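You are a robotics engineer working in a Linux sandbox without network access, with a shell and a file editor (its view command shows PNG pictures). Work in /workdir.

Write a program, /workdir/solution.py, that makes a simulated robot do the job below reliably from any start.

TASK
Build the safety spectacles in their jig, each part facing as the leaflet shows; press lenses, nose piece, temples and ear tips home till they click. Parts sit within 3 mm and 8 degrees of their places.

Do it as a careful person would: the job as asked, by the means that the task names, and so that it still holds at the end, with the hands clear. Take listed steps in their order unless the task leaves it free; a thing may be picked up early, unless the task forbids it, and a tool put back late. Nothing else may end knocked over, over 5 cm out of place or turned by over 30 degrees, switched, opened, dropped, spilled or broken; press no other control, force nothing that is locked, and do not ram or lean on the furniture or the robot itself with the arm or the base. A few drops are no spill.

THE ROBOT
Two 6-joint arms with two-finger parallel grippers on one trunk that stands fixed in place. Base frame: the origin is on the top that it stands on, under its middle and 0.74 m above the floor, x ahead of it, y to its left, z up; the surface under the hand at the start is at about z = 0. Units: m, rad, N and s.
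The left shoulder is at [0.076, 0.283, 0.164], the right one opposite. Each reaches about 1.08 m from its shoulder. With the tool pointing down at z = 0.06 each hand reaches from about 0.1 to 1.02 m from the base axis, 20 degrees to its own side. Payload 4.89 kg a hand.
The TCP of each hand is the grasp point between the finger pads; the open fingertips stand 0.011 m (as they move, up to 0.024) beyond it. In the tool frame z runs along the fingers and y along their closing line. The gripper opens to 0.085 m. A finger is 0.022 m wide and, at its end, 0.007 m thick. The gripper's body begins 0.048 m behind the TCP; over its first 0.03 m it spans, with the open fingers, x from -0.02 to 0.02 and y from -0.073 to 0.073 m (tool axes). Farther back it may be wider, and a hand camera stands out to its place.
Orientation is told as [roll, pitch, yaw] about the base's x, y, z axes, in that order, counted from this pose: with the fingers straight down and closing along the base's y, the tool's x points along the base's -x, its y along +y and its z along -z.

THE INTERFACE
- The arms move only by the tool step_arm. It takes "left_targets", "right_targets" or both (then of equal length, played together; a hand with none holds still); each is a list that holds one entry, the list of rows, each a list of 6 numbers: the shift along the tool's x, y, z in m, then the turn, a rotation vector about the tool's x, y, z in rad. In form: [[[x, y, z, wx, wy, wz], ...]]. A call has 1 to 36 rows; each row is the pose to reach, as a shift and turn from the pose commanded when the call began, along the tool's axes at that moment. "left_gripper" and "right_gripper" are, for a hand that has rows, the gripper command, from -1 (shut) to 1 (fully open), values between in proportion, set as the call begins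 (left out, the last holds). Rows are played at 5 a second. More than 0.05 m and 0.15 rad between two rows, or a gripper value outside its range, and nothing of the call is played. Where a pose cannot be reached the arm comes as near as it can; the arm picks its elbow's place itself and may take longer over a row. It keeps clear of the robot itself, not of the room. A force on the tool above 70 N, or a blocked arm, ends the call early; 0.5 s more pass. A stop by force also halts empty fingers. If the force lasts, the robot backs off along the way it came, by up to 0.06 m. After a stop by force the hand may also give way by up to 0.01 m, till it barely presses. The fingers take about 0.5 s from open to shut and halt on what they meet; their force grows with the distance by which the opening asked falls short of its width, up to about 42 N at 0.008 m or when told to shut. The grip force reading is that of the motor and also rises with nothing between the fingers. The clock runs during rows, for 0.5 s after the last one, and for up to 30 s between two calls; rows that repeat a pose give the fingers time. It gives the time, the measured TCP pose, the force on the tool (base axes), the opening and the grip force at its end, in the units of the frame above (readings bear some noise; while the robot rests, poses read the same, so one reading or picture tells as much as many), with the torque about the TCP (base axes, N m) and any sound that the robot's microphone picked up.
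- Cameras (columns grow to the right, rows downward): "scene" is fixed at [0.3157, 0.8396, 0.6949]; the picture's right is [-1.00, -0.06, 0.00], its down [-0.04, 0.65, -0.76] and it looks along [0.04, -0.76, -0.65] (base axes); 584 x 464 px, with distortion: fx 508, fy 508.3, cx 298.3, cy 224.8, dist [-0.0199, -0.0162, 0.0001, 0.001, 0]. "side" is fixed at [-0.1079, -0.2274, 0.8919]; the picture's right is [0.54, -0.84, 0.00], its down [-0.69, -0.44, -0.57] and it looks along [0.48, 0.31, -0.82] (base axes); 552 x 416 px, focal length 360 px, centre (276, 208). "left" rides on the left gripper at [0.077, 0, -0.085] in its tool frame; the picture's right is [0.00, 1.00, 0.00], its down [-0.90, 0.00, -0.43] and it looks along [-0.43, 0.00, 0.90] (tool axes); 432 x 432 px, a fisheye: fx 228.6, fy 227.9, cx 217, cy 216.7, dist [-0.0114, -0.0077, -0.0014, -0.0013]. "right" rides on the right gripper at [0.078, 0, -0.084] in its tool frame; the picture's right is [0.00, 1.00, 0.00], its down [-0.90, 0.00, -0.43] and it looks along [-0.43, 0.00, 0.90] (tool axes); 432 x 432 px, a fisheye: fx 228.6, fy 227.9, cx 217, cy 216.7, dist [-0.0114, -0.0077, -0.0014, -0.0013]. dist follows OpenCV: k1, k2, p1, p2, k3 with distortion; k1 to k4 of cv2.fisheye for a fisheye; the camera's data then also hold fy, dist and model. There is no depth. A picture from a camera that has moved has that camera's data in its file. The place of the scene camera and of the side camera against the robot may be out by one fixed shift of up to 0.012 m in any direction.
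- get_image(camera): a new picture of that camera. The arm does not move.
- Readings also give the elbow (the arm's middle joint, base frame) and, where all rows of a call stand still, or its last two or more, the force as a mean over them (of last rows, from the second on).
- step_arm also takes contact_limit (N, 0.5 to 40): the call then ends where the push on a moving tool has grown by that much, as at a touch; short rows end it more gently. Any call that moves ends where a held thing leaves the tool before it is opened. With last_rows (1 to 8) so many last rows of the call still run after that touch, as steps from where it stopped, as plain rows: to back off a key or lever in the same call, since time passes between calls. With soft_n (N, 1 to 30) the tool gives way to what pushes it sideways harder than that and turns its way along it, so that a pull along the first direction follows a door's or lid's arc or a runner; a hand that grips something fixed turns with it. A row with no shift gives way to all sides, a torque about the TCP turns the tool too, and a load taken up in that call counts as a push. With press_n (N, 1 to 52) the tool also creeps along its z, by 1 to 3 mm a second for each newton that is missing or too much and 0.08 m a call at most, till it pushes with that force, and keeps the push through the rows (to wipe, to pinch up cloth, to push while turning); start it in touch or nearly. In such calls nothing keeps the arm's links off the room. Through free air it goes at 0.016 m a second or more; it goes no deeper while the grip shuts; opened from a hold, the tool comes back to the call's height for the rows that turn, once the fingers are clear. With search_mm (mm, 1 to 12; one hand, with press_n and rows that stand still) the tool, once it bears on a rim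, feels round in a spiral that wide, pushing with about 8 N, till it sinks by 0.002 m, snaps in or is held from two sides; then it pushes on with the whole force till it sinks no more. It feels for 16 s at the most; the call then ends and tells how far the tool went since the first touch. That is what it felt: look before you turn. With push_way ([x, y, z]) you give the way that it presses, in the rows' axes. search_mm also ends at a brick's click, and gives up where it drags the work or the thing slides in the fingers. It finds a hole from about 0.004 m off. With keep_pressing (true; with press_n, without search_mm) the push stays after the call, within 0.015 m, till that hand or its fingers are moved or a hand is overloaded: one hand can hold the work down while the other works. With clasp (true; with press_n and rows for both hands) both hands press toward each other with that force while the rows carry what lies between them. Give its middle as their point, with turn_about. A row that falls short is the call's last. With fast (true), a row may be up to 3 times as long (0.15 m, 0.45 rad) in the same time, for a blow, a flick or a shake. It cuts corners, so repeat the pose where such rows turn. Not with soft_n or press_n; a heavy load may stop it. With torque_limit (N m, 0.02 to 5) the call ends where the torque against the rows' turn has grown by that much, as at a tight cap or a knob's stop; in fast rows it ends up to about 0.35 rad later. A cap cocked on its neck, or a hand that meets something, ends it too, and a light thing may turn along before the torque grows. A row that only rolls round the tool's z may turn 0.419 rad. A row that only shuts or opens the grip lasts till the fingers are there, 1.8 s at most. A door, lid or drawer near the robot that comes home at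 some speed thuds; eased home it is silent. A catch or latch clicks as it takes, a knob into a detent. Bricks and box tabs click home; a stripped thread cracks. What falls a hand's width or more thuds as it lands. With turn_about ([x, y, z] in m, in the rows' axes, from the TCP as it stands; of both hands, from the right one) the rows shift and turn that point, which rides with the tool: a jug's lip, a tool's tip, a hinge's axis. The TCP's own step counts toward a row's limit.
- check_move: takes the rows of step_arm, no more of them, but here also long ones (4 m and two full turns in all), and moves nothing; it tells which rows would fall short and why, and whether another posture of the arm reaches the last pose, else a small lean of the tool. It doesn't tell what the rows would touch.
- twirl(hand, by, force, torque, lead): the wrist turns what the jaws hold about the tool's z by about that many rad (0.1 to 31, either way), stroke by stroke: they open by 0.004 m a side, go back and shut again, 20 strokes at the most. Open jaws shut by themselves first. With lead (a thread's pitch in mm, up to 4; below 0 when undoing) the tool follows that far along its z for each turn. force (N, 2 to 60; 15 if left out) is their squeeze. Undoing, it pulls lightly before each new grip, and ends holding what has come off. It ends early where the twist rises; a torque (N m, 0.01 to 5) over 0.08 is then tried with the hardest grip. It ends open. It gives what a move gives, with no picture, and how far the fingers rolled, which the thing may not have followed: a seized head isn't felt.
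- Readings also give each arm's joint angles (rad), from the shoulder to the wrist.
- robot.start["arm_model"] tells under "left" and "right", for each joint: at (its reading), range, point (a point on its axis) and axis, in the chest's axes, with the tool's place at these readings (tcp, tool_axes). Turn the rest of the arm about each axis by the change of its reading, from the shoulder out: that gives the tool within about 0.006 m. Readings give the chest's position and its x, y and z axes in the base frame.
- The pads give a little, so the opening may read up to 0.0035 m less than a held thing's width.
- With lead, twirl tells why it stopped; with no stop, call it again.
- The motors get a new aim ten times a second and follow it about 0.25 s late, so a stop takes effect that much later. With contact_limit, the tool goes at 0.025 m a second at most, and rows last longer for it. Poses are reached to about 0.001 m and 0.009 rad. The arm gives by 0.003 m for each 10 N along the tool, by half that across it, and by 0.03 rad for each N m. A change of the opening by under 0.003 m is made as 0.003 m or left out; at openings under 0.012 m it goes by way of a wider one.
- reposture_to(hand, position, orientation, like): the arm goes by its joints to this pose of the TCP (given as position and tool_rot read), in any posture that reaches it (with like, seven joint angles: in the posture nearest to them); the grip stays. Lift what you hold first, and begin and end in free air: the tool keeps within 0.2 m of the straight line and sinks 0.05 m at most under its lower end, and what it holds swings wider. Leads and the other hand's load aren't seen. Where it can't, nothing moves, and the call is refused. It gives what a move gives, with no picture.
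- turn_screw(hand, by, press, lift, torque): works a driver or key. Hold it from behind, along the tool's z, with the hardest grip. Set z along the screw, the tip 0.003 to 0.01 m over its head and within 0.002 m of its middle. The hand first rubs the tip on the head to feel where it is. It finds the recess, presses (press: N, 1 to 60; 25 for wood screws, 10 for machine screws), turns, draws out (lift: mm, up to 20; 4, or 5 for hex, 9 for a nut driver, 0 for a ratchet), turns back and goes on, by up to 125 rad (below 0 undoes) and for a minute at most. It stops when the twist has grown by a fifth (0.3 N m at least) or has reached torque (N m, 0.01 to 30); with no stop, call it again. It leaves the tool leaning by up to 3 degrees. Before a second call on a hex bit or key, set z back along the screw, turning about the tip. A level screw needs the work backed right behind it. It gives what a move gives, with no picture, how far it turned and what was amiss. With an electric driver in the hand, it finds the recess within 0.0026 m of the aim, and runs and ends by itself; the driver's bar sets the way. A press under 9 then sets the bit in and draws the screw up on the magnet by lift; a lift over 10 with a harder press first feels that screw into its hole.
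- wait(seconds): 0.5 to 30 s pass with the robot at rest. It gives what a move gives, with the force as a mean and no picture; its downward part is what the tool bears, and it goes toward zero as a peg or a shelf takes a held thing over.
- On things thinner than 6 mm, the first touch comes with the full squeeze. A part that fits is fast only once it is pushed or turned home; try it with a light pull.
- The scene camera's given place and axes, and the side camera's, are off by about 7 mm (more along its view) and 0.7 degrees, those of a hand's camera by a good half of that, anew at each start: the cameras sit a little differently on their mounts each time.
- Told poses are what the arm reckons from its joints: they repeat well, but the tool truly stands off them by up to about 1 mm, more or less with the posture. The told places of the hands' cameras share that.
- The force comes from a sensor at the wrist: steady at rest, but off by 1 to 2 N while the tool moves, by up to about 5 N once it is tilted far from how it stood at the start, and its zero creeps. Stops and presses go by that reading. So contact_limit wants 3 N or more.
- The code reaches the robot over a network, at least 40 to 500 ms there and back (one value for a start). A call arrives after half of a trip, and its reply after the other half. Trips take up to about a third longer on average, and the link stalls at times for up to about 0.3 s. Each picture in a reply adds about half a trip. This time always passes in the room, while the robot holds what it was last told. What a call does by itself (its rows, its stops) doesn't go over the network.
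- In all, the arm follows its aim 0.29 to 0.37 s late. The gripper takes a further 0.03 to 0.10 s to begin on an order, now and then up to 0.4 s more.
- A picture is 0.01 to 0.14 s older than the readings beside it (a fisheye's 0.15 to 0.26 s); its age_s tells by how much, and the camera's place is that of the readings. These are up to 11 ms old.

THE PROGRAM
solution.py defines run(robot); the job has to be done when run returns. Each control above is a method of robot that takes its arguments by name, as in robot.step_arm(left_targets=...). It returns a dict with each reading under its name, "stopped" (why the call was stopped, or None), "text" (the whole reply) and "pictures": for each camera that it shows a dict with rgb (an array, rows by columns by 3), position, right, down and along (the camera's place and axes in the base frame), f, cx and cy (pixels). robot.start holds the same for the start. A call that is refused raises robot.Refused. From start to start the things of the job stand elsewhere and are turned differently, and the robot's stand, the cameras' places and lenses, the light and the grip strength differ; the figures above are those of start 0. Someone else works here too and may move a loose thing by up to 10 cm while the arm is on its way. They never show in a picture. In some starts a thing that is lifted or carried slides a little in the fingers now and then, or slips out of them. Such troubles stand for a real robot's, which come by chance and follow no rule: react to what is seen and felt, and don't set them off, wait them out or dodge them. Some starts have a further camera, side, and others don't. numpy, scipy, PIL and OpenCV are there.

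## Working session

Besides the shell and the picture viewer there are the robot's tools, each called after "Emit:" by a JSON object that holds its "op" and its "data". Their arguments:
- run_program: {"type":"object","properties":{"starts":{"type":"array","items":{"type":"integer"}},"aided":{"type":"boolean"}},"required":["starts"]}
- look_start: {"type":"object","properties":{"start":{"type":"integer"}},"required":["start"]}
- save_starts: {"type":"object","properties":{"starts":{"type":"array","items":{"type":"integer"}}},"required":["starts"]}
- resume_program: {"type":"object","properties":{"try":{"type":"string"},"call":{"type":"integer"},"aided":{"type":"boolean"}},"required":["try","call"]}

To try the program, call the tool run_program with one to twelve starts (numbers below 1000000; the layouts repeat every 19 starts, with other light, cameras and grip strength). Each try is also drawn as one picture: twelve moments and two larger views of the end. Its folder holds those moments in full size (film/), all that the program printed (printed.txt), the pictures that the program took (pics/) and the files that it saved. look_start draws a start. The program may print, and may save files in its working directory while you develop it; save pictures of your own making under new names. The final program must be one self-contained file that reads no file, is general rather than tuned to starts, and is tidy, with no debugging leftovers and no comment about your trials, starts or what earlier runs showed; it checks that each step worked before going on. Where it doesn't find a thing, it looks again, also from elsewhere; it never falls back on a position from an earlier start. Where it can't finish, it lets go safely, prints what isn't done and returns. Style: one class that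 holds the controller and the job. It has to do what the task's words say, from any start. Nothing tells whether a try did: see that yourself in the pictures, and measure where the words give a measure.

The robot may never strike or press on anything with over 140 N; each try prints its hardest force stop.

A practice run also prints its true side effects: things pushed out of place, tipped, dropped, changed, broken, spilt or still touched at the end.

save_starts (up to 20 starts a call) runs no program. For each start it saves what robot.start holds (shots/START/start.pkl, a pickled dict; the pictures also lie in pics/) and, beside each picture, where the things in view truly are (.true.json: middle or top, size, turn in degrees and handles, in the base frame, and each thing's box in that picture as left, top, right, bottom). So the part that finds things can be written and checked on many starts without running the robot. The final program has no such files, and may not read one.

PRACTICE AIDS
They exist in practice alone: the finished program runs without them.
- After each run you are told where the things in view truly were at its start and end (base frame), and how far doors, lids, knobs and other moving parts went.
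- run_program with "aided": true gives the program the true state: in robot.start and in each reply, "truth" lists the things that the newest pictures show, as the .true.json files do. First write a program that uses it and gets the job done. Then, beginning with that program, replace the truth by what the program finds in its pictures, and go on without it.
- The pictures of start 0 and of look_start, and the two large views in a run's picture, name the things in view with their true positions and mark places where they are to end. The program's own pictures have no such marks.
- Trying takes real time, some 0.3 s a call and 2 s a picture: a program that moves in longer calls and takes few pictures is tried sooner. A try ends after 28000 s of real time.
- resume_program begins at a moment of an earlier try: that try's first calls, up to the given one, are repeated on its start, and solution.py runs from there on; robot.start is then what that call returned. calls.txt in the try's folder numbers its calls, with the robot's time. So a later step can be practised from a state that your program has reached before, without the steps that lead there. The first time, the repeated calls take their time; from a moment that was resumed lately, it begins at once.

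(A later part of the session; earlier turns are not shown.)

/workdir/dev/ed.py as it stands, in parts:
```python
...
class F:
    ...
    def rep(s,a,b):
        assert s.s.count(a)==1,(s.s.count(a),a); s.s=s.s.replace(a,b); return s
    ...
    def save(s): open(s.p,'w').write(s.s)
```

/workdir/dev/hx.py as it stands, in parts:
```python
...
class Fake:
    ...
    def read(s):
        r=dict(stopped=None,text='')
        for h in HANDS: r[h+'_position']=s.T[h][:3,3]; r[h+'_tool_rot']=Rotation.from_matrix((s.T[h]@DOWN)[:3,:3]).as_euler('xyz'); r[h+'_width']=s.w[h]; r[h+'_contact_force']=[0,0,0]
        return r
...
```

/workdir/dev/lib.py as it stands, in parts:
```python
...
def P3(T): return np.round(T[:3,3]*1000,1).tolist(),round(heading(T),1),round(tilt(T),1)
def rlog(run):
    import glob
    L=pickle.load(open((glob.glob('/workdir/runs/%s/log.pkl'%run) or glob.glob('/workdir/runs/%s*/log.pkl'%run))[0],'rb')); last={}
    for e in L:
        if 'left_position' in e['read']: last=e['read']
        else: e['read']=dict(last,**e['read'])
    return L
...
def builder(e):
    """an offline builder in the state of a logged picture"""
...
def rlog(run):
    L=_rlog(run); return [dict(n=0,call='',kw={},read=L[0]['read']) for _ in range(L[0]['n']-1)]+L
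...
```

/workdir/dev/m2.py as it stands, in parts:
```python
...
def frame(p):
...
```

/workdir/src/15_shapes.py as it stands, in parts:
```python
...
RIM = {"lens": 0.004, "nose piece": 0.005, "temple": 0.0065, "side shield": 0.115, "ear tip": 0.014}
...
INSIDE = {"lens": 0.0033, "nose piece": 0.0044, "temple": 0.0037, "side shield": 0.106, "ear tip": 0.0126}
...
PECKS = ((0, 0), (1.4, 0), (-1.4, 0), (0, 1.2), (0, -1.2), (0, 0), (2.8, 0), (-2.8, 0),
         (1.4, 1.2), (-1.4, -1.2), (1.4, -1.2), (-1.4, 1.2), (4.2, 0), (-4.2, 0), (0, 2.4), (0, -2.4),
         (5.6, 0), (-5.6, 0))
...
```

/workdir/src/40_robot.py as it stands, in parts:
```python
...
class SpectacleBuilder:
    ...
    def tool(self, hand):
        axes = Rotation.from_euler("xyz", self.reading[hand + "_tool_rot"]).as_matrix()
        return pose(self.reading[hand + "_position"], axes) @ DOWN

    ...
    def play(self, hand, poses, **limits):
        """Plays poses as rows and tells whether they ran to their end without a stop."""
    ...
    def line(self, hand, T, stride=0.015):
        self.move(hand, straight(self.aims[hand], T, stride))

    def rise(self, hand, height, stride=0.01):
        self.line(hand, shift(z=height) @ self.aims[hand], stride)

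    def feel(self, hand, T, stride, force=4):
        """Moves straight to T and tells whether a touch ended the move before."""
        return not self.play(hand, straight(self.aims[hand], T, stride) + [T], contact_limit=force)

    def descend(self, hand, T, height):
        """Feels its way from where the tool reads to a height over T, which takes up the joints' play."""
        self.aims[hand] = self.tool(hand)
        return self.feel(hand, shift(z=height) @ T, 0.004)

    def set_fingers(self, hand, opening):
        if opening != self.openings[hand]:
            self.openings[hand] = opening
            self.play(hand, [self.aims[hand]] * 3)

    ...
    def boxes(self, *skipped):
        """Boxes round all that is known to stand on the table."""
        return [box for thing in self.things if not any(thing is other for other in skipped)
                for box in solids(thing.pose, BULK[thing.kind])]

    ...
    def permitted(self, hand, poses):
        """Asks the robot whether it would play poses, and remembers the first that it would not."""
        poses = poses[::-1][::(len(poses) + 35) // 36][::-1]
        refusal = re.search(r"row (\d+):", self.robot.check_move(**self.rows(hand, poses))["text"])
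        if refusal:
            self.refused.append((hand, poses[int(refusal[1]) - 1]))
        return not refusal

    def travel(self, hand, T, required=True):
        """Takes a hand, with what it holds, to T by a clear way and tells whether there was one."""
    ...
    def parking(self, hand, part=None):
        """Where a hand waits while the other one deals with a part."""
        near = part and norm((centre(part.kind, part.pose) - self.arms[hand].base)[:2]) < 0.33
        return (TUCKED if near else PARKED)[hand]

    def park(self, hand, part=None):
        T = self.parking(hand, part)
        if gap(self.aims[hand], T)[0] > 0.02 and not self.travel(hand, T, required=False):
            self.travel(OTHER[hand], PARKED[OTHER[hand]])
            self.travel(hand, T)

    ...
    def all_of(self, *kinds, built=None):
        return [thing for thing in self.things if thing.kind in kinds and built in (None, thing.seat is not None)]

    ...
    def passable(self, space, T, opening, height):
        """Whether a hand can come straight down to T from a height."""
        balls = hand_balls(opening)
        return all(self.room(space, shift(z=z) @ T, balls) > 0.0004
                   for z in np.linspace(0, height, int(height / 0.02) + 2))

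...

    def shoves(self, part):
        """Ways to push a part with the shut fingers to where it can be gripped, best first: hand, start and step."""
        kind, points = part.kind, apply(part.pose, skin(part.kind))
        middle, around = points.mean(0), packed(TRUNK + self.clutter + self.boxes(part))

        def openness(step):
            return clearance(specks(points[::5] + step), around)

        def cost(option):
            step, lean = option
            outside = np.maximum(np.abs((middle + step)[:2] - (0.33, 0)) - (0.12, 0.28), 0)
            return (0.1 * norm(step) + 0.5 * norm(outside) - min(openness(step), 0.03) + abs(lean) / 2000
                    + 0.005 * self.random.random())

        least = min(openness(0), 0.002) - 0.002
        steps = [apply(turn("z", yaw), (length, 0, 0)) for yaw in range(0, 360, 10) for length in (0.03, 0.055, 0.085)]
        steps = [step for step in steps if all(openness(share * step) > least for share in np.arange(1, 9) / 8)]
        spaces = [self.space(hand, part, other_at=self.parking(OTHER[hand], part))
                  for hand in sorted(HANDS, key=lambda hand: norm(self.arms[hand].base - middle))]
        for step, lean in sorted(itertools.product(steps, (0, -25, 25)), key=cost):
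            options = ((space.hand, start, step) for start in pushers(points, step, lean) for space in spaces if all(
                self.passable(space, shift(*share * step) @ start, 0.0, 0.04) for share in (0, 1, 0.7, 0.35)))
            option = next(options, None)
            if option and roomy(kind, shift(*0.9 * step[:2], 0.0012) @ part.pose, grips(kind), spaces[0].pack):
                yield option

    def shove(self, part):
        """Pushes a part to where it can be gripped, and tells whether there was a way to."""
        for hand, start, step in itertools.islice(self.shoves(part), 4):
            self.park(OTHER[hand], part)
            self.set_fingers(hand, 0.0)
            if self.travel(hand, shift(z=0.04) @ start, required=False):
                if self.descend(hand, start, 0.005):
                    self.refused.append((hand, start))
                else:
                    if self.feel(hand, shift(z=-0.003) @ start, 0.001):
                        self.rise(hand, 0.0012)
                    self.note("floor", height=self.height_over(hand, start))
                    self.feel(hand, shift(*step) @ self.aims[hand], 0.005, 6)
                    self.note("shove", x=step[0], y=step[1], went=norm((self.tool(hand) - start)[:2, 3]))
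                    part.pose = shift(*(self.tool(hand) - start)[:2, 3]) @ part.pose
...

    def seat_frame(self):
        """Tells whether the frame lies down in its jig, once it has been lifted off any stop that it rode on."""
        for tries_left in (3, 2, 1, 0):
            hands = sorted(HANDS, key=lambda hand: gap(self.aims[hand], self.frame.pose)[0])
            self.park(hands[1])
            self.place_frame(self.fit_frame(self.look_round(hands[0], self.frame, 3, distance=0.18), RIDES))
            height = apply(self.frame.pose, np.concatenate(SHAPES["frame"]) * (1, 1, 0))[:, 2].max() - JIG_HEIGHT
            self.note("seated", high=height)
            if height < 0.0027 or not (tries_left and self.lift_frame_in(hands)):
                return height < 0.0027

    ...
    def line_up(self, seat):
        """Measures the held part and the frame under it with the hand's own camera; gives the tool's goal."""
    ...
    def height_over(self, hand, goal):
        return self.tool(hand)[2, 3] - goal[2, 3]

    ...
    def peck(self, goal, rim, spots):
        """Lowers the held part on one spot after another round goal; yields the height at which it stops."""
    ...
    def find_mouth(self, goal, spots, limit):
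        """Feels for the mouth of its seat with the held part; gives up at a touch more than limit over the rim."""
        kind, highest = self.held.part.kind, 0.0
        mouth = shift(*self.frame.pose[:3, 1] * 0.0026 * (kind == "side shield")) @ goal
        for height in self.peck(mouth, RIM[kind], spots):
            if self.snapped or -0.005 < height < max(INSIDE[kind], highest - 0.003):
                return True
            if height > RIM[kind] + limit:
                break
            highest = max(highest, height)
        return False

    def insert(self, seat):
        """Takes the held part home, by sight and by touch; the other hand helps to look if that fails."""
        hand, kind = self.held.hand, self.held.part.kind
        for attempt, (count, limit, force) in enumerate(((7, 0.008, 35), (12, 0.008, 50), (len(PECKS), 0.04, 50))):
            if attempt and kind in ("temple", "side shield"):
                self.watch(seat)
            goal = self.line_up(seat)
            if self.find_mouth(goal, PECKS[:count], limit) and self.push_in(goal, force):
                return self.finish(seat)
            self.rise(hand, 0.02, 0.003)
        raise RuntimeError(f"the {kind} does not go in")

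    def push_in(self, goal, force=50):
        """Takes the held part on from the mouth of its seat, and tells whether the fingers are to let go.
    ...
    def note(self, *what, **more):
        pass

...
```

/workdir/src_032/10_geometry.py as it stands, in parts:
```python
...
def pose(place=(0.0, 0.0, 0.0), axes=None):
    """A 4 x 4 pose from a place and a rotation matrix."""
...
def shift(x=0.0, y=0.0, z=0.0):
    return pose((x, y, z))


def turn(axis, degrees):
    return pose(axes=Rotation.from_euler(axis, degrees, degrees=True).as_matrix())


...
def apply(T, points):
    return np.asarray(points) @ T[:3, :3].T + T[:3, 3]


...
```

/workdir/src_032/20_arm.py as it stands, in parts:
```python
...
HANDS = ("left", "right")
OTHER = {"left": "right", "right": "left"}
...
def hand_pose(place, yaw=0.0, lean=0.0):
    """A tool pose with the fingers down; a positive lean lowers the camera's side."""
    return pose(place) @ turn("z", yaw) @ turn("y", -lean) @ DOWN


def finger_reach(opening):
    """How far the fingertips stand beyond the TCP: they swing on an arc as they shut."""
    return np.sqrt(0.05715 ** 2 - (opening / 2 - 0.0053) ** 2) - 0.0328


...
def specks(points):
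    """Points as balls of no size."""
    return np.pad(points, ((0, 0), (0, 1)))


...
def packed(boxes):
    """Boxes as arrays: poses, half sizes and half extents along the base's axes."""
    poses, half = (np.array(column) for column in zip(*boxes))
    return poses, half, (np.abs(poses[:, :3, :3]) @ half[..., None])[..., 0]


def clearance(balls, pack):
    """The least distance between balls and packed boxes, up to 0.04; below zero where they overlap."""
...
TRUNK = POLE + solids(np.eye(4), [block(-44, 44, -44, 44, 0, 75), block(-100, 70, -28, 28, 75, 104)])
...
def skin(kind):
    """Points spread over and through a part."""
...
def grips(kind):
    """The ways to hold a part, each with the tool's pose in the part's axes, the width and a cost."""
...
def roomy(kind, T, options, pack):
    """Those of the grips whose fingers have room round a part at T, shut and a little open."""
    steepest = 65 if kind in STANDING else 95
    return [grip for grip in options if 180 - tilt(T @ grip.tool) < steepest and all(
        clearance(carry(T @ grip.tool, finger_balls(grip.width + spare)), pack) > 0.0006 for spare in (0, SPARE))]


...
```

```bash
cd /workdir; sed -n 1,330p src/20_arm.py
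```

```text
# ---------------------------------------------------------------- arm and hand

HANDS = ("left", "right")
OTHER = {"left": "right", "right": "left"}
DOWN = pose(axes=np.diag([-1.0, 1.0, -1.0]))
WIDEST = 0.085
SPARE = 0.007
CAMERA = np.array([0.0775, 0.0, -0.0845])


def hand_pose(place, yaw=0.0, lean=0.0):
    """A tool pose with the fingers down; a positive lean lowers the camera's side."""
    return pose(place) @ turn("z", yaw) @ turn("y", -lean) @ DOWN


def finger_reach(opening):
    """How far the fingertips stand beyond the TCP: they swing on an arc as they shut."""
    return np.sqrt(0.05715 ** 2 - (opening / 2 - 0.0053) ** 2) - 0.0328


def arm_build(model, chest):
    """The lengths and joint ranges of an arm, from the robot's description of it."""
    point, axis = np.array(model["point"]), np.array(model["axis"])
    side = np.sign(axis[0][2])
    across = side * axis[1]
    tool_z = np.array(model["tool_axes"])[2]
    wrist = point[6] + tool_z * ((point[5] - point[6]) @ tool_z)
    return SimpleNamespace(
        base=point[0] + chest, side=side, ranges=np.array(model["range"])[[0, 1, 3, 4, 5, 6]],
        upper=norm(np.cross(point[3] - point[1], across)), fore=norm(np.cross(point[4] - point[3], across)),
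        shoulder=(point[1] - point[0]) @ across, offset=(point[5] - point[0]) @ across,
        wrist=norm(wrist - point[5]), hand=norm(model["tcp"] - wrist))


def wrist_axes(arm, place, tool_z):
    """The wrist's place, the arm's bearing, its sideways axis and the middle wrist axis."""
    wrist = place - arm.hand * tool_z
    x, y = (wrist - arm.base)[:2]
    bearing = np.arctan2(y, x) - arm.side * np.arcsin(min(1.0, arm.offset / np.hypot(x, y)))
    across = np.array([-np.sin(bearing), np.cos(bearing), 0.0])
    middle = np.cross(tool_z, across)
    return wrist, bearing, across, middle / (norm(middle) + 1e-9)


def posture(arm, T):
    """The elbow-up posture at a tool pose: joints, their room to the limits, links as capsules."""
    tool_z = T[:3, 2]
    wrist, bearing, across, middle = wrist_axes(arm, T[:3, 3], tool_z)
    ahead, inward = np.array([across[1], -across[0], 0.0]), arm.side * across
    knuckle = wrist - arm.wrist * middle
    out, up = (knuckle - arm.base) @ ahead, (knuckle - arm.base)[2]
    bend = np.arccos(np.clip((out ** 2 + up ** 2 - arm.upper ** 2 - arm.fore ** 2)
                             / (2 * arm.upper * arm.fore), -1, 1))
    lift = np.arctan2(out, up) - np.arctan2(arm.fore * np.sin(bend), arm.upper + arm.fore * np.cos(bend))
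    joints = np.array([
        arm.side * bearing, lift, bend, lift + bend + np.arctan2(middle[2], middle @ ahead),
        np.arccos(np.clip(tool_z @ inward, -1, 1)), np.arctan2(T[:3, 1] @ middle, -T[:3, 0] @ middle)])
    room = min((joints - arm.ranges[:, 0]).min(), (arm.ranges[:, 1] - joints).min(),
               bend - 0.35, np.sin(joints[4]) - 0.3, 4 * ((wrist - arm.base) @ ahead - 0.08))
    elbow = arm.base + arm.upper * (np.sin(lift) * ahead + [0.0, 0.0, np.cos(lift)])
    forearm_end = knuckle - arm.offset * inward
    links = [(arm.base * [1, 1, 0], arm.base, 0.07),
             (arm.base, arm.base + (arm.shoulder + 0.02) * inward, 0.064),
             (arm.base + arm.shoulder * inward, elbow + arm.shoulder * inward, 0.052),
             (elbow, elbow + (arm.shoulder + 0.02) * inward, 0.064),
             (elbow, forearm_end, 0.044),
             (forearm_end - 0.025 * inward, knuckle, 0.044),
             (knuckle - 0.025 * middle, wrist, 0.044),
             (wrist - 0.025 * tool_z, T[:3, 3] - 0.105 * tool_z, 0.044)]
    return SimpleNamespace(joints=joints, room=room, links=links)


def straight(A, B, stride=0.045):
    """Poses from A to B, a row apart, the last being B."""
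    step = between(A, B)
    count = max(1, int(np.ceil(max(norm(step[:3]) / stride, norm(step[3:]) / 0.14))))
    return [nudge(A, step * k / count) for k in range(1, count + 1)]


def swing(arm, A, B):
    """Like straight, but the hand turns the way round that its last joint allows."""
    rolls = [posture(arm, T).joints[5] for T in (A, B)]
    count = max(len(straight(A, B)), int(abs(rolls[1] - rolls[0]) / 0.14))
    while True:
        way = [A]
        for share in np.arange(1, count + 1) / count:
            blend = A + share * (B - A)
            tool_z = blend[:3, 2] / norm(blend[:3, 2])
            middle = wrist_axes(arm, blend[:3, 3], tool_z)[3]
            unrolled = pose(blend[:3, 3], np.array([-middle, np.cross(middle, tool_z), tool_z]).T)
            way.append(unrolled @ turn("z", np.degrees(rolls[0] + share * (rolls[1] - rolls[0]))))
        rows = [T for before, after in zip(way, way[1:]) for T in straight(before, after)]
        if len(rows) == count or count > 60:
            return rows
        count += 1 + count // 8


def filled(x, y, z, step, radius):
    """Balls (x, y, z, radius) that fill a box given by its three ranges in mm."""
    axes = [np.linspace(low + radius, high - radius, int(np.ceil((high - low - 2 * radius) / step)) + 1)
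            for low, high in (x, y, z)]
    return np.array([(*place, radius) for place in itertools.product(*axes)]) * MM


# A finger, measured from the middle of its tip's inner edge, and what stays still on the hand.
FINGER = np.concatenate([filled((-11, 11), (0, 7), (-10, 0), 3, 0.5),
                         filled((-11, 11), (0, 7), (-38, -8), 4, 3.4),
                         filled((-8, 8), (5, 13.5), (-40, -6), 4, 4),
                         filled((-14, 14), (0, 32), (-58, -39), 7, 7)])
PALM = np.concatenate([filled((-20, 20), (-44, 44), (-105, -49), 12, 12),
                       filled((-16, 16), (-70, 70), (-78, -52), 12, 12),
                       filled((-57, -25), (-18, 18), (-122, -82), 10, 7),
                       filled((67, 102), (-19, 19), (-119, -82), 9, 9),
                       filled((36, 76), (-10, 10), (-128, -102), 10, 9)])


@functools.lru_cache(maxsize=500)
def finger_balls(opening):
    """Balls that fill both fingers at an opening, in the tool's axes."""
    finger = FINGER + [0, opening / 2, finger_reach(opening), 0]
    knuckle = np.linspace([0, opening / 2 + 0.022, finger_reach(opening) - 0.05, 0.017],
                          [0, 0.057, -0.066, 0.017], 5)
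    half = np.concatenate([finger, knuckle])
    return np.concatenate([half, half * [1, -1, 1, 1]])


def finger_blocks(opening):
    """The two fingers' ends as blocks, a little wider than they are."""
    half, tip = opening / 2 / MM + 0.3, finger_reach(opening) / MM
    return [block(-12, 12, side * half, side * (half + thick), tip - 45, tip - short)
            for side in (-1, 1) for thick, short in ((7.5, -0.7), (14, 5))]


def hand_balls(opening):
    return np.concatenate([finger_balls(opening), PALM])


def link_balls(links):
    return np.concatenate([np.linspace([*a, r], [*b, r], int(norm(b - a) / 0.025) + 2) for a, b, r in links])


def specks(points):
    """Points as balls of no size."""
    return np.pad(points, ((0, 0), (0, 1)))


def carry(T, balls):
    return np.column_stack([apply(T, balls[:, :3]), balls[:, 3]])


def solids(T, shape):
    """The boxes round a shape's pieces at the pose T, each as its pose and half sizes."""
    return [(T @ pose((piece.min(0) + piece.max(0)) / 2), (piece.max(0) - piece.min(0)) / 2) for piece in shape]


def packed(boxes):
    """Boxes as arrays: poses, half sizes and half extents along the base's axes."""
    poses, half = (np.array(column) for column in zip(*boxes))
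    return poses, half, (np.abs(poses[:, :3, :3]) @ half[..., None])[..., 0]


def clearance(balls, pack):
    """The least distance between balls and packed boxes, up to 0.04; below zero where they overlap."""
    poses, half, extent = pack
    low, high = (balls[:, :3] - balls[:, 3:]).min(0) - 0.04, (balls[:, :3] + balls[:, 3:]).max(0) + 0.04
    near = ((poses[:, :3, 3] + extent > low) & (poses[:, :3, 3] - extent < high)).all(1)
    out = np.abs((balls[:, :3] - poses[near, None, :3, 3]) @ poses[near, :3, :3]) - half[near, None]
    return (norm(np.maximum(out, 0), axis=2) + np.minimum(out.max(2), 0) - balls[:, 3]).min(initial=0.04)


def apart(some, others):
    """The least distance between two sets of balls, up to 0.07."""
    low, high = some[:, :3].min(0) - 0.12, some[:, :3].max(0) + 0.12
    others = others[((others[:, :3] + others[:, 3:] > low) & (others[:, :3] - others[:, 3:] < high)).all(1)]
    return ((cdist(some[:, :3], others[:, :3]) - some[:, 3:]).min(0) - others[:, 3]).min(initial=0.07)


POLE = solids(shift(-0.005, 0, 0.1) @ turn("y", -12), [block(-18, 18, -18, 18, 0, 700)])
POLE_PACK = packed(POLE)
TRUNK = POLE + solids(np.eye(4), [block(-44, 44, -44, 44, 0, 75), block(-100, 70, -28, 28, 75, 104)])
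TRUNK_BALLS = link_balls([(np.array(a), np.array(b), radius) for a, b, radius in (
    ((0, 0, 0), (0, 0, 0.04), 0.05), ((-0.07, 0, 0.085), (0.045, 0, 0.085), 0.033),
    ((0, 0, 0.1), (-0.13, 0, 0.7), 0.022))])
PARKED = {"left": hand_pose((0.47, 0.4, 0.42)), "right": hand_pose((0.47, -0.4, 0.42))}
# Raised and turned inward, an arm has its shoulder out of the way of what lies by its foot.
TUCKED = {"left": hand_pose((0.3, 0.1, 0.55)), "right": hand_pose((0.3, -0.1, 0.55))}


# ---------------------------------------------------------------- grips

@functools.cache
def skin(kind):
    """Points spread over and through a part."""
    pieces = []
    for piece in SHAPES[kind]:
        corners = piece[::3] if len(piece) > 16 else piece
        steps = int(np.ptp(piece, axis=0).max() / 0.002) + 2
        pieces.append(np.linspace(corners[:, None], corners[None], steps).reshape(-1, 3))
    points = np.concatenate(pieces)
    return points[np.unique(np.rint(points / 0.0015), axis=0, return_index=True)[1]]


def fingertip_poses(kind, axis, spot, ideal):
    """Poses of the fingertips round a spot on a part, and the way up for those that stand just over the table."""
    for angle, side in itertools.product(range(-180, 180, 15), (0, -3, 3, -5.5, 5.5, -8, 8)):
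        aimed = pose(np.array(spot) * MM) @ CLOSING[axis] @ hand_pose((0, 0, 0), 0, angle) @ shift(side * MM)
        for depth in {ideal, 1.5, 3, 0.5 * ideal + 3}:
            yield angle, aimed @ shift(z=depth * MM), np.zeros(3)
        for rest, floor in itertools.product(RESTS[kind][kind not in STANDING:], FLOORS.get(kind, (0.0007,))):
            up = rest[2, :3]
            if abs(up @ aimed[:3, 1]) < 0.2 and up @ aimed[:3, 2] < -0.4:
                corner = (apply(aimed, [(-0.011, 0, 0), (0.011, 0, 0)]) @ up).min()
                yield angle, shift(*up * ((skin(kind) @ up).min() + floor - corner)) @ aimed, up


@functools.cache
def grips(kind):
    """The ways to hold a part, each with the tool's pose in the part's axes, the width and a cost."""
    points, found = skin(kind), []
    for rank, (axis, spot, width, ideal, builds) in enumerate(HOLDS[kind]):
        for angle, tips, up in fingertip_poses(kind, axis, spot, ideal):
            x, y, z = apply(inverse(tips), points).T
            held, firm = (y[(np.abs(x) < 0.011 - edge) & (z < -edge) & (z > -0.06)] for edge in (0, 0.0014))
            if len(firm) and all(abs(np.ptp(some) - width * MM) < 0.0016 for some in (held, firm)):
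                tool = tips @ shift(0, (held.min() + held.max()) / 2, -finger_reach(np.ptp(held)))
                side, _, behind = apply(inverse(tips), np.array(spot) * MM) / MM
                cost = 0.5 * rank + abs(behind + ideal) / ideal + (side / 8) ** 2 + 2 * (1 - len(firm) / len(held)) ** 2
                found.append(SimpleNamespace(tool=tool, width=round(np.ptp(held), 4), builds=builds, cost=cost,
                                             group=(rank, angle), up=up))
    return found


def roomy(kind, T, options, pack):
    """Those of the grips whose fingers have room round a part at T, shut and a little open."""
    steepest = 65 if kind in STANDING else 95
    return [grip for grip in options if 180 - tilt(T @ grip.tool) < steepest and all(
        clearance(carry(T @ grip.tool, finger_balls(grip.width + spare)), pack) > 0.0006 for spare in (0, SPARE))]


def wide_enough(kind, T, grip, spare):
    """An opening at which the fingers pass straight up and down by a part at T."""
    opening, up = grip.width + spare, (T @ grip.tool)[2, :3]
    x, y, z = (apply(inverse(grip.tool), skin(kind)) - np.arange(0, 0.05, 0.004)[:, None, None] * up).T
    met = (np.abs(x) < 0.011) & (np.abs(y) > opening / 2 - 0.001) & (z < finger_reach(opening))
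    return min(grip.width + 5 * SPARE, WIDEST) if met.any() else opening


def pushers(points, step, lean):
    """Tool poses from which the shut fingers push a part's points along a step, by their foot or their middle."""
    way, middle = step / norm(step), points.mean(0)
    across = np.cross(way, (0, 0, 1))
    for level, aside, yaw in itertools.product((max(points[:, 2].min(), 0) + 0.0015, middle[2]),
                                               (0, 0.005, -0.005), (90, -90, 0, 180)):
        tip = (*(middle + aside * across)[:2], level + 0.011 * np.sin(np.radians(abs(lean))))
        T = hand_pose(tip, np.degrees(np.arctan2(way[1], way[0])) + yaw, lean) @ shift(z=-finger_reach(0.0))
        balls = carry(T, finger_balls(0.0))
        balls = balls[balls[:, 2] - balls[:, 3] < points[:, 2].max() + 0.004]
        rear = (points[np.abs((points - tip) @ across) < 0.016] @ way).min()
        yield shift(*way * (rear - 0.003 - (balls[:, :3] @ way + balls[:, 3]).max(initial=way @ tip))) @ T


def centred(tool, planned, width):
    """A tool's pose in a part's axes, once the closing pads have squared the part up between them."""
    T, pad = inverse(tool), shift(z=finger_reach(width) - 0.004)
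    square = twist([0, 0, 0, *np.cross((T @ planned)[:3, 1], (0, 1, 0))])
    T = pad @ square @ inverse(pad) @ T
    return inverse(shift(y=-(T @ planned @ pad)[1, 3]) @ T)
```

```bash
cd /workdir/dev; cat sv.py; cat r.sh; grep -n "^def " lib.py; ./r.sh <<'E'
L=rlog('035_start142')
print([(e['n'],e['kw']['camera'],e['where'][-3:-1]) for e in L if 'pic' in e and e['n']>560])
E
grep -v -E "peck|held|slid sup|there" ../runs/035_start145/notes.txt | sed -n '/VIA/,$p' | cut -c1-170 | head -70
```

```text
"""sv.py RUN n1 n2 ... : logged pictures with the believed things drawn on"""
from lib import *
L=rlog(sys.argv[1]); ims=[]; sc=float(__import__('os').environ.get('SC',1.5))
for n in map(int,sys.argv[2:]):
    e=[x for x in L if 'pic' in x and x['n']<=n][-1]; v=logview(e)
    im=cv2.resize(np.clip(v.rgb[:,:,::-1],0,255).astype(np.uint8),None,fx=sc,fy=sc,interpolation=cv2.INTER_CUBIC)
    if not __import__('os').environ.get('RAW'):
      for c in cv2.findContours(v.open.astype(np.uint8),cv2.RETR_LIST,cv2.CHAIN_APPROX_NONE)[0]: cv2.polylines(im,[(c*sc).astype(int)],True,(200,0,200),1)
      for t in e['things']:
        if t['kind'] in('leaflet','jig'): continue
        T=inverse(v.camera)@t['pose']
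        if T[2,3]<0.03: continue
        try: i,j,s,_=outline(v,SHAPES[t['kind']],T,3)
        except Exception: continue
        C=np.concatenate(SHAPES[t['kind']])
        for p in pixels(v,apply(T,C[i]+s*(C[j]-C[i]))): cv2.circle(im,tuple(np.rint((p+.5)*sc-.5).astype(int)),0,(0,255,255),-1)
    cv2.putText(im,'%d %s %s'%(e['n'],v.hand,e['where'][-2]),(5,18),0,.55,(255,255,255),1); ims.append(im)
mont(ims,'../v/a.png',min(len(ims),3 if sc<1.3 else 2))
#!/bin/bash
# r.sh: runs python from stdin with lib loaded
cd /workdir/dev; export OMP_NUM_THREADS=1 OPENBLAS_NUM_THREADS=1
(echo "from lib import *"; cat) > /workdir/dev/_tmp_$$.py; python /workdir/dev/_tmp_$$.py "$@"; rm -f /workdir/dev/_tmp_$$.py
6:def mkview(pic):
10:def draw(view,shape,T,sc=4,pad=15,col=(0,255,255)):
16:def shapefit(views,likes,build,x0,sig,reaches=(8,5,3,2,2,2)):
39:def oldview(l):
44:def alltruth(L):
49:def overlay(v,extra=None):
51:def P3(T): return np.round(T[:3,3]*1000,1).tolist(),round(heading(T),1),round(tilt(T),1)
52:def rlog(run):
60:def builder(e):
70:def logview(e,b=None):
76:def toolof(read,h): return pose(read[h+'_position'],Rotation.from_euler('xyz',read[h+'_tool_rot']).as_matrix())@DOWN
77:def builder_light(e):
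83:def truepose(t):
88:def rlog(run):
[(563, 'right', ['build', 'overview']), (566, 'right', ['seat_frame', 'look_round']), (570, 'right', ['seat_frame', 'look_round']), (573, 'right', ['seat_frame', 'look_round']), (576, 'right', ['examine', 'look_round']), (579, 'right', ['examine', 'look_round']), (582, 'right', ['examine', 'look_round']), (605, 'left', ['build', 'overview']), (608, 'left', ['build', 'overview']), (612, 'left', ['build', 'overview']), (615, 'left', ['build', 'overview']), (621, 'right', ['build', 'overview']), (624, 'right', ['build', 'overview']), (628, 'right', ['build', 'overview']), (631, 'right', ['build', 'overview']), (634, 'right', ['seat_frame', 'look_round']), (638, 'right', ['seat_frame', 'look_round']), (641, 'right', ['seat_frame', 'look_round']), (644, 'right', ['examine', 'look_round']), (647, 'right', ['examine', 'look_round']), (650, 'right', ['examine', 'look_round'])]
 409 plan side shield right lean 30/29 w 15.4 open 29 cost 5.3 score 0.82 VIA TABLE err [-0.4, -1.4, -0.0] y-1 t0 
  416 grip width 15.7 height 0.6 
   SLID 420 side shield [23.9, -14.8, 235.4] y4 t-6 w 0.0
  420 trouble #### the side shield slipped out of the fingers 
   MOVED 422 side shield by 7 to [402, 66, 19]
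453 stock ear  0.99 [-0.8, -2.2, -0.4] y0 t0 | ear  0.99 [-1.0, -2.6, -0.3] y0 t0 | side 0.80 [6.2, 6.4, -1.1] y8 t-82 clutter 27
  463 frame sup 0.75 n 1522 moved [1.4, 0.0, 2.2, -1.9, -95.5, -39.4]  
  463 seated high 4.1 
  469 grip width 13.4 height 0.8 
   MOVED 470 side shield by 5 to [247, 65, 59]
   MOVED 470 safety lens by 5 to [251, 32, 39]
   MOVED 470 safety lens by 5 to [249, -34, 38]
   MOVED 470 safety frame temple by 5 to [252, -68, 95]
   MOVED 470 safety frame temple by 5 to [256, 65, 97]
   MOVED 470 safety frame front by 5 to [250, -1, 37]
   MOVED 471 safety lens by 3 to [249, 33, 42]
   MOVED 471 safety frame temple by 7 to [259, -68, 96]
   MOVED 473 side shield by 7 to [246, 65, 55]
   MOVED 473 safety lens by 6 to [249, 32, 35]
   MOVED 473 safety lens by 4 to [250, -34, 36]
   MOVED 473 safety frame temple by 4 to [259, -67, 93]
   MOVED 473 safety frame temple by 6 to [257, 66, 92]
   MOVED 473 safety frame front by 4 to [249, -1, 34]
   MOVED 474 side shield by 6 to [247, 65, 61]
   MOVED 474 safety lens by 6 to [250, 32, 41]
   MOVED 474 safety lens by 5 to [250, -34, 41]
   MOVED 474 safety frame temple by 4 to [260, -68, 97]
   MOVED 474 safety frame temple by 6 to [259, 65, 98]
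   MOVED 474 safety frame front by 5 to [250, -1, 39]
   MOVED 475 side shield by 9 to [247, 66, 52]
   MOVED 475 safety lens by 8 to [250, 32, 33]
   MOVED 475 safety lens by 5 to [250, -34, 35]
   MOVED 475 safety frame temple by 4 to [259, -66, 93]
   MOVED 475 safety frame temple by 9 to [258, 67, 89]
   MOVED 475 safety frame front by 5 to [250, -1, 33]
   MOVED 476 side shield by 7 to [245, 66, 59]
   MOVED 476 safety lens by 7 to [248, 32, 40]
   MOVED 476 safety lens by 6 to [248, -34, 41]
   MOVED 476 safety frame temple by 6 to [257, -66, 99]
   MOVED 476 safety frame temple by 7 to [256, 67, 96]
   MOVED 476 safety frame front by 6 to [248, -1, 39]
   MOVED 477 side shield by 4 to [245, 65, 55]
   MOVED 477 safety lens by 5 to [247, 32, 35]
   MOVED 477 safety lens by 5 to [248, -34, 36]
   MOVED 477 safety frame temple by 6 to [258, -67, 93]
   MOVED 477 safety frame temple by 4 to [257, 66, 92]
   MOVED 477 safety frame front by 4 to [248, -1, 34]
   MOVED 478 side shield by 5 to [245, 66, 60]
   MOVED 478 safety lens by 5 to [248, 33, 40]
   MOVED 478 safety lens by 5 to [249, -33, 41]
   MOVED 478 safety frame temple by 6 to [259, -66, 99]
   MOVED 478 safety frame temple by 5 to [256, 67, 97]
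   MOVED 478 safety frame front by 5 to [248, 0, 39]
   MOVED 479 side shield by 4 to [245, 66, 55]
   MOVED 479 safety lens by 4 to [248, 33, 35]
   MOVED 479 safety lens by 5 to [249, -33, 36]
   MOVED 479 safety frame temple by 7 to [260, -66, 92]
   MOVED 479 safety frame temple by 5 to [258, 67, 92]
   MOVED 479 safety frame front by 4 to [248, 0, 34]
   MOVED 480 side shield by 5 to [246, 64, 60]
   MOVED 480 safety lens by 5 to [248, 31, 40]
   MOVED 480 safety lens by 5 to [249, -35, 41]
   MOVED 480 safety frame temple by 6 to [261, -68, 98]
   MOVED 480 safety frame temple by 5 to [259, 65, 97]
   MOVED 480 safety frame front by 6 to [249, -2, 40]
   MOVED 481 side shield by 5 to [246, 64, 54]
   MOVED 481 safety lens by 4 to [248, 31, 35]
   MOVED 481 safety lens by 5 to [249, -35, 36]
   MOVED 481 safety frame temple by 5 to [260, -67, 93]
   MOVED 481 safety frame temple by 6 to [259, 66, 91]
```

```bash
cd /workdir/dev; grep -v -E "held|slid sup|there" ../runs/035_start145/notes.txt | sed -n '/ 3[5-9][0-9] /,$p' | awk '/MOVED/{ if ($0 ~ /front/ && n++<6) print; next} {print}' | cut -c1-150 | head -75; SC=1.2 python sv.py 035_start142 576 579 582 644 647 650
```

```text
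  358 frame sup 0.85 n 542 moved [-0.8, 1.1, 0.6, -1.5, -0.3, -4.2]  
  358 still sup 0.46 n 59 moved [-0.1, -0.4, -0.5, -0.1, 5.6, -0.8] err [4.9, -1.1, 0.7] y0 t-8 
  358 watch sup 0.65 n 62 moved [-5.4, -0.3, -2.6, 0.3, 137.4, -0.7] err [2.0, -1.0, -0.0] y0 t0 
  364 frame sup 0.65 n 293 moved [-0.3, -0.0, 0.0, 2.2, -1.4, -0.5]  
  366 peck u 0.0 v 0.0 height 115.7 
  368 peck u 1.4 v 0.0 height 115.7 
  370 peck u -1.4 v 0.0 height 115.8 
  372 peck u 0.0 v 1.2 height 116.0 
  374 peck u 0.0 v -1.2 height 115.6 
  376 peck u 0.0 v 0.0 height 115.8 
  378 peck u 2.8 v 0.0 height 102.0 
  381 slide height 37.6 
  395 shield sup 0.92 n 0 moved [-2.8, 0.4, 1.8, -7.4, -3.6, 59.0] err [0.8, -1.2, 0.5] y1 t-5 
 409 plan side shield right lean 30/29 w 15.4 open 29 cost 5.3 score 0.82 VIA TABLE err [-0.4, -1.4, -0.0] y-1 t0 
  416 grip width 15.7 height 0.6 
   SLID 420 side shield [23.9, -14.8, 235.4] y4 t-6 w 0.0
  420 trouble #### the side shield slipped out of the fingers 
453 stock ear  0.99 [-0.8, -2.2, -0.4] y0 t0 | ear  0.99 [-1.0, -2.6, -0.3] y0 t0 | side 0.80 [6.2, 6.4, -1.1] y8 t-82 clutter 27
  463 frame sup 0.75 n 1522 moved [1.4, 0.0, 2.2, -1.9, -95.5, -39.4]  
  463 seated high 4.1 
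  469 grip width 13.4 height 0.8 
   MOVED 470 safety frame front by 5 to [250, -1, 37]
   MOVED 473 safety frame front by 4 to [249, -1, 34]
  473 peck u 0.0 v 0.0 height 4.1 
   MOVED 474 safety frame front by 5 to [250, -1, 39]
   MOVED 475 safety frame front by 5 to [250, -1, 33]
  475 peck u 1.4 v 0.0 height 2.1 
   MOVED 476 safety frame front by 6 to [248, -1, 39]
   MOVED 477 safety frame front by 4 to [248, -1, 34]
  477 peck u -1.4 v 0.0 height 3.8 
  479 peck u 0.0 v 1.2 height 3.8 
  481 peck u 0.0 v -1.2 height 3.6 
  483 peck u 0.0 v 0.0 height 3.8 
  485 peck u 2.8 v 0.0 height 2.3 
  487 peck u -2.8 v 0.0 height 3.9 
  489 peck u 1.4 v 1.2 height -0.2 
  502 frame sup 0.76 n 1271 moved [0.1, -1.0, 1.1, -1.5, -2.7, -0.6]  
  502 seated high 1.3 
 532 plan side shield left lean 46/45 w 2.3 open 16 cost 3.0 score 0.83 VIA TABLE err [0.2, -0.8, 0.1] y-1 t1 
  538 grip width 2.6 height 0.4 
 564 plan side shield left lean 0/0 w 9.1 open 23 cost -1.2 score 0.93  err [-0.8, -0.5, -0.1] y-1 t0 
  571 grip width 9.3 height -0.5 
  576 frame sup 0.66 n 268 moved [-0.7, 0.4, -1.2, 4.2, 2.0, -0.1]  
  578 peck u 0.0 v 0.0 height 102.6 
  581 slide height 38.4 
  595 shield sup 1.00 n 0 moved [0.2, -0.1, 0.5, -6.3, 2.7, -39.0] err [-0.5, -0.6, 0.1] y0 t0 
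 613 plan ear tip left lean 0/0 w 9.0 open 23 cost -1.3 score 1.03  err [-0.6, -1.2, -0.2] y0 t0 
  619 grip width 9.3 height -0.5 
  624 frame sup 0.66 n 281 moved [0.3, 0.2, 0.4, -2.0, -0.7, -13.3]  
  626 peck u 0.0 v 0.0 height 5.5 
  627 press push 21.1 sunk -5.3 snap
 652 plan ear tip right lean 0/0 w 9.0 open 23 cost -1.3 score 1.08  err [-0.7, -2.1, -0.6] y0 t0 
  659 grip width 9.3 height 0.2 
  664 frame sup 0.64 n 255 moved [0.9, -0.6, -0.4, 0.4, 1.4, 3.0]  
  666 peck u 0.0 v 0.0 height 5.8 
  667 press push 20.2 sunk -5.4 snap
  684 frame sup 0.76 n 1091 moved [0.1, 0.1, 1.0, -4.5, -1.9, -1.2]  
  684 seated high 1.2 
```

View /workdir/v/a.png

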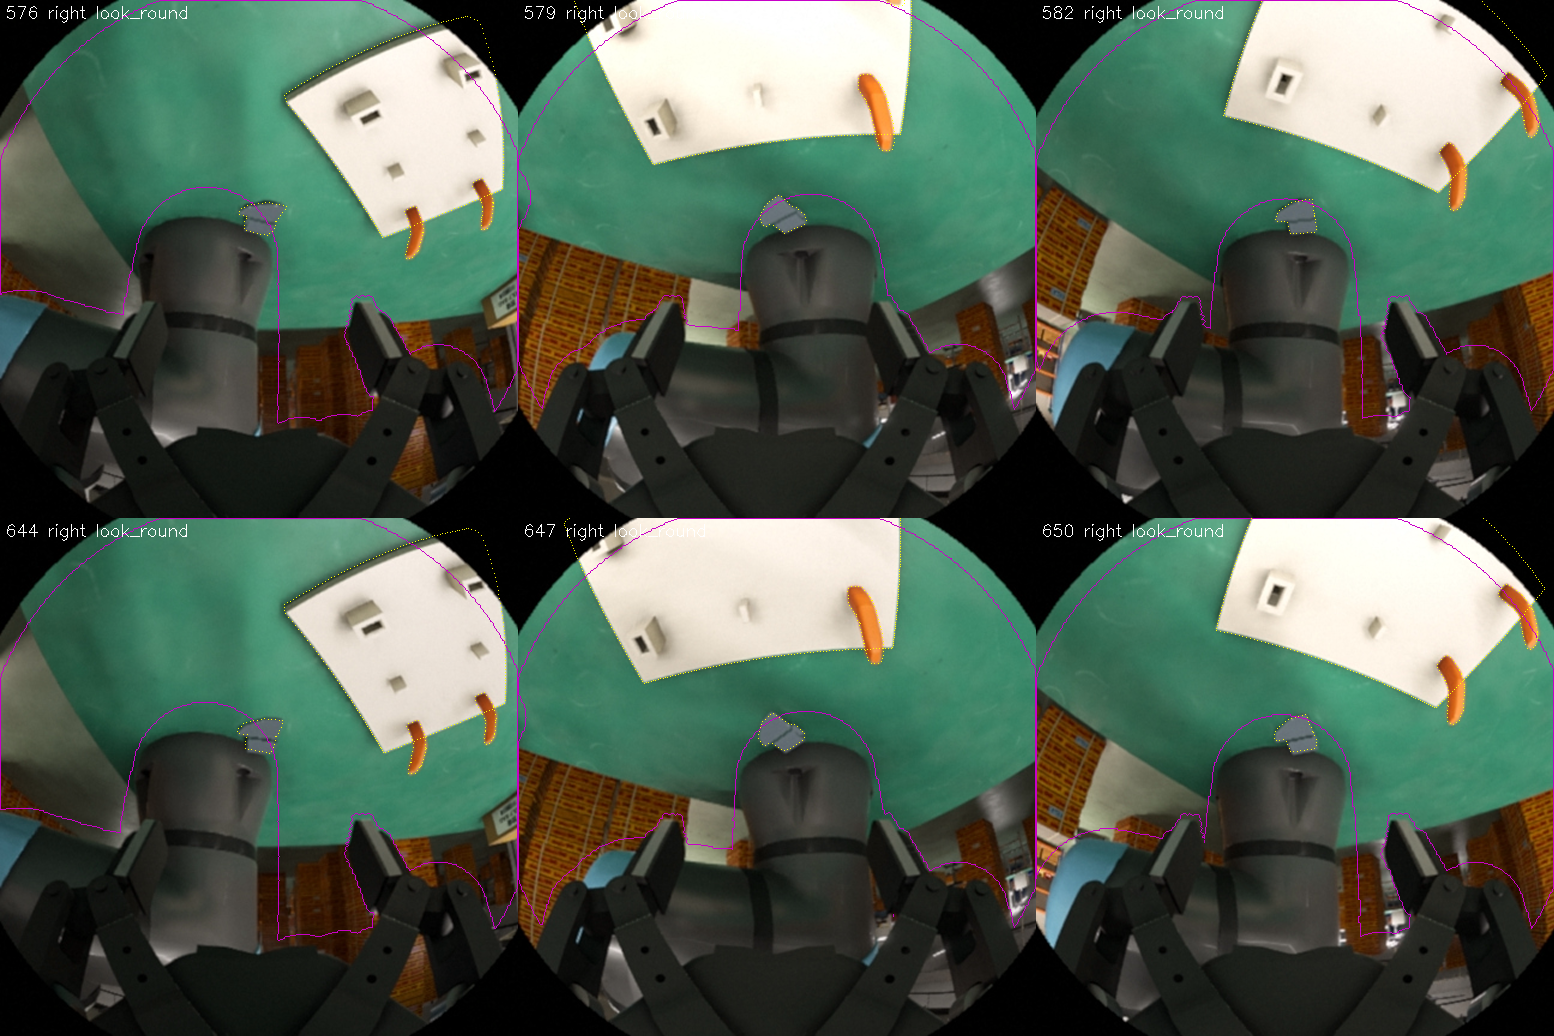

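```bash
cd /workdir; python - <<'E'
import sys; sys.path.insert(0,'dev')
from ed import F
F('src/20_arm.py').rep('''def centred(tool, planned, width):''','''def draggers(points, step, lean):
    """Tool poses in which the shut fingers bear with a corner on the front of a part, to draw it along a step."""
    front = points[points @ step > np.median(points @ step)]
    near = front[np.argsort(norm((front - front.mean(0))[:, :2], axis=1))[:len(front) // 4]]
    for yaw in (0, 30, -30, 60, -60):
        corner = (*near[:, :2].mean(0), near[:, 2].max())
        yield (hand_pose(corner, np.degrees(np.arctan2(step[1], step[0])) + yaw + 180 * (lean > 0), lean)
               @ shift(-0.011 * np.sign(lean), 0, -finger_reach(0.0)))


def centred(tool, planned, width):''').save()
s=open('src/40_robot.py').read()
a=s.index('    def shoves(self, part):'); b=s.index('    def seat_frame(self):')
s=s[:a]+'''    def shoves(self, part):
        """Ways to move a part with the shut fingers to where it can be gripped, best first.

        Each has the hand, its start, its step, and whether it draws the part by its top or pushes it from behind.
        """
        kind, points = part.kind, apply(part.pose, skin(part.kind))
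        middle, around = points.mean(0), packed(TRUNK + self.clutter + self.boxes(part))

        def openness(step):
            return clearance(specks(points[::5] + step), around)

        def cost(option):
            step, (poses, lean) = option
            outside = np.maximum(np.abs((middle + step)[:2] - (0.33, 0)) - (0.12, 0.28), 0)
            cramped = max(0, *(0.18 - norm((middle + step - arm.base)[:2]) for arm in self.arms.values()))
            return (0.1 * norm(step) + 0.5 * norm(outside) + cramped - min(openness(step), 0.03) + abs(lean) / 2000
                    + 0.01 * (poses is draggers) + 0.005 * self.random.random())

        least = min(openness(0), 0.002) - 0.002
        steps = [apply(turn("z", yaw), (length, 0, 0)) for yaw in range(0, 360, 10) for length in (0.03, 0.055, 0.085)]
        steps = [step for step in steps if all(openness(share * step) > least for share in np.arange(1, 9) / 8)]
        spaces = [self.space(hand, part, other_at=self.parking(OTHER[hand], part))
                  for hand in sorted(HANDS, key=lambda hand: norm(self.arms[hand].base - middle))]
        manners = [(pushers, lean) for lean in (0, -25, 25)] + [(draggers, lean) for lean in (-15, 15, 35, -60)]
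        for step, (poses, lean) in sorted(itertools.product(steps, manners), key=cost):
            options = ((space.hand, start, step, poses is draggers) for start in poses(points, step, lean)
                       for space in spaces if all(self.passable(space, shift(*share * step) @ start, 0.0, 0.04)
                                                  for share in (0, 1, 0.7, 0.35)))
            option = next(options, None)
            if option and roomy(kind, shift(*0.9 * step[:2], 0.0012) @ part.pose, grips(kind), spaces[0].pack):
                yield option

    def shove(self, part):
        """Moves a part along the table to where it can be gripped, and tells whether there was a way to."""
        for hand, start, step, drawing in itertools.islice(self.shoves(part), 8):
            self.park(OTHER[hand], part)
            self.set_fingers(hand, 0.0)
            above = shift(z=0.04) @ start
            if self.travel(hand, above, required=False) and self.permitted(
                    hand, [shift(*share * step) @ T for T, share in ((start, 0), (start, 0.5), (start, 1), (above, 1))]):
                if self.descend(hand, start, 0.005):
                    self.refused.append((hand, start))
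                else:
                    if self.feel(hand, shift(z=-0.006 if drawing else -0.003) @ start, 0.001):
                        self.play(hand, [shift(z=-0.001 if drawing else 0.0012) @ self.aims[hand]] * 3)
                    self.note("floor", height=self.height_over(hand, start))
                    self.feel(hand, shift(*step) @ self.aims[hand], 0.005, 12 if drawing else 6)
                    self.note("shove", x=step[0], y=step[1], went=norm((self.tool(hand) - start)[:2, 3]), draw=drawing)
                    part.pose = shift(*(self.tool(hand) - start)[:2, 3]) @ part.pose
                    self.line(hand, shift(*-0.003 * step / norm(step)) @ self.aims[hand])
                self.rise(hand, 0.04)
                return True
        return False

'''+s[b:]
open('src/40_robot.py','w').write(s)
F('src/40_robot.py').rep('''        """Feels for the mouth of its seat with the held part; gives up at a touch more than limit over the rim."""
        kind, highest = self.held.part.kind, 0.0
        mouth = shift(*self.frame.pose[:3, 1] * 0.0026 * (kind == "side shield")) @ goal
        for height in self.peck(mouth, RIM[kind], spots):
            if self.snapped or -0.005 < height < max(INSIDE[kind], highest - 0.003):
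                return True
            if height > RIM[kind] + limit:
                break
            highest = max(highest, height)
        return False
''','''        """Feels for the mouth of its seat with the held part, and gives the goal as it lies under that.

        At a touch more than limit over the rim, or with no spot left, it gives None.
        """
        hand, kind, highest = self.held.hand, self.held.part.kind, 0.0
        mouth = shift(*self.frame.pose[:3, 1] * 0.0026 * (kind == "side shield")) @ goal
        for height in self.peck(mouth, RIM[kind], spots):
            if self.snapped or -0.005 < height < max(INSIDE[kind], highest - 0.003):
                return shift(*(self.aims[hand] - mouth)[:2, 3]) @ goal
            if height > RIM[kind] + limit:
                break
            highest = max(highest, height)
        return None
''').rep('''            goal = self.line_up(seat)
            if self.find_mouth(goal, PECKS[:count], limit) and self.push_in(goal, force):
''','''            goal = self.find_mouth(self.line_up(seat), PECKS[:count], limit)
            if goal is not None and self.push_in(goal, force):
''').save()
E
dev/build.sh; cd dev; sed -n 52,100p lib.py; ./r.sh <<'E'
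import time
L=rlog('035_start142')
for n in (582,650):
    e=[x for x in L if 'pic' in x and x['n']==n][0]; b=builder(e)
    part=b.all_of('side shield',built=False)[0]; print(P3(part.pose))
    t=time.time()
    for h,T,step,dr in itertools.islice(b.shoves(part),4): print(h,P3(T),np.round(step*1000),dr,round(time.time()-t))
E
```

```text
2106 solution.py
def rlog(run):
    import glob
    L=pickle.load(open((glob.glob('/workdir/runs/%s/log.pkl'%run) or glob.glob('/workdir/runs/%s*/log.pkl'%run))[0],'rb')); last={}
    for e in L:
        if 'left_position' in e['read']: last=e['read']
        else: e['read']=dict(last,**e['read'])
    return L
_GR={}
def builder(e):
    """an offline builder in the state of a logged picture"""
    start=dict(e['read']); start['arm_model']=ARM; start['chest position']=[0.0001,0,.164]
    b=SpectacleBuilder(SimpleNamespace(start=start))
    b.things=[SimpleNamespace(**t) for t in e['things']]; b.mounts=dict(e['mounts']); b.clutter=e['clutter']
    b.frame=([t for t in b.things if t.kind=='frame']+[None])[0]
    b.jig=([t for t in b.things if t.kind=='jig']+[None])[0]; b.robot.check_move=lambda **k:{'text':''}
    if e.get('held') and 'index' in e['held']: b.held=SimpleNamespace(**e['held'],part=b.things[e['held']['index']])
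    for h in HANDS: b.openings[h]=min(start[h+'_width'],WIDEST)
    return b
def logview(e,b=None):
    b0=builder_light(e); p=dict(e['pic']); p['rgb']=cv2.imdecode(p['rgb'],1)
    v=make_view(p,b0); v.hand=e['kw']['camera']; v.n=e['n']
    if b: b.settle([v])
    else: seat_view(v,e['mounts'][v.hand])
    return v
def toolof(read,h): return pose(read[h+'_position'],Rotation.from_euler('xyz',read[h+'_tool_rot']).as_matrix())@DOWN
def builder_light(e):
    b=[TRUNK_BALLS]
    for h in HANDS:
        T=toolof(e['read'],h); hb=carry(T,hand_balls(e['read'][h+'_width'])); b+=[link_balls(posture(ARMS[h],T).links),hb[hb[:,3]>.005] if e.get('held') and e['held']['hand']==h else hb]
    return np.concatenate(b)
NM={'safety lens':'lens','safety frame temple':'temple','safety frame front':'frame','temple holder':'holder'}
def truepose(t):
    k=NM.get(t['name'],t['name']); T=turn('z',t['yaw'])
    if k=='nose piece' and t['tilt']==15: T=T@turn('x',15)
    T[:3,3]=np.array(t['centre'])-centre(k,T)+([0,0,.003] if k=='temple' else 0); return T
_rlog=rlog
def rlog(run):
    L=_rlog(run); return [dict(n=0,call='',kw={},read=L[0]['read']) for _ in range(L[0]['n']-1)]+L
exec(open('/workdir/dev/dbg.py').read())
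([130.7, -356.6, 5.2], np.float64(-3.0), np.float64(90.6))
left ([122.5, -327.1, 32.3], np.float64(40.0), np.float64(145.0)) [-15.  84.   0.] True 5
left ([127.3, -328.5, 32.4], np.float64(30.0), np.float64(145.0)) [28. 48.  0.] True 5
left ([130.0, -330.5, 32.4], np.float64(40.0), np.float64(145.0)) [42. 35.  0.] True 6
left ([123.8, -327.7, 32.4], np.float64(30.0), np.float64(145.0)) [ 0. 85.  0.] True 6
([132.6, -360.2, 4.3], np.float64(-53.8), np.float64(92.1))
left ([121.3, -332.4, 30.4], np.float64(40.0), np.float64(145.0)) [-15.  84.   0.] True 3
left ([128.1, -334.3, 30.7], np.float64(30.0), np.float64(145.0)) [28. 48.  0.] True 4
left ([129.7, -335.7, 30.9], np.float64(40.0), np.float64(145.0)) [42. 35.  0.] True 4
left ([128.2, -334.3, 30.8], np.float64(50.0), np.float64(145.0)) [35. 42.  0.] True 5
```

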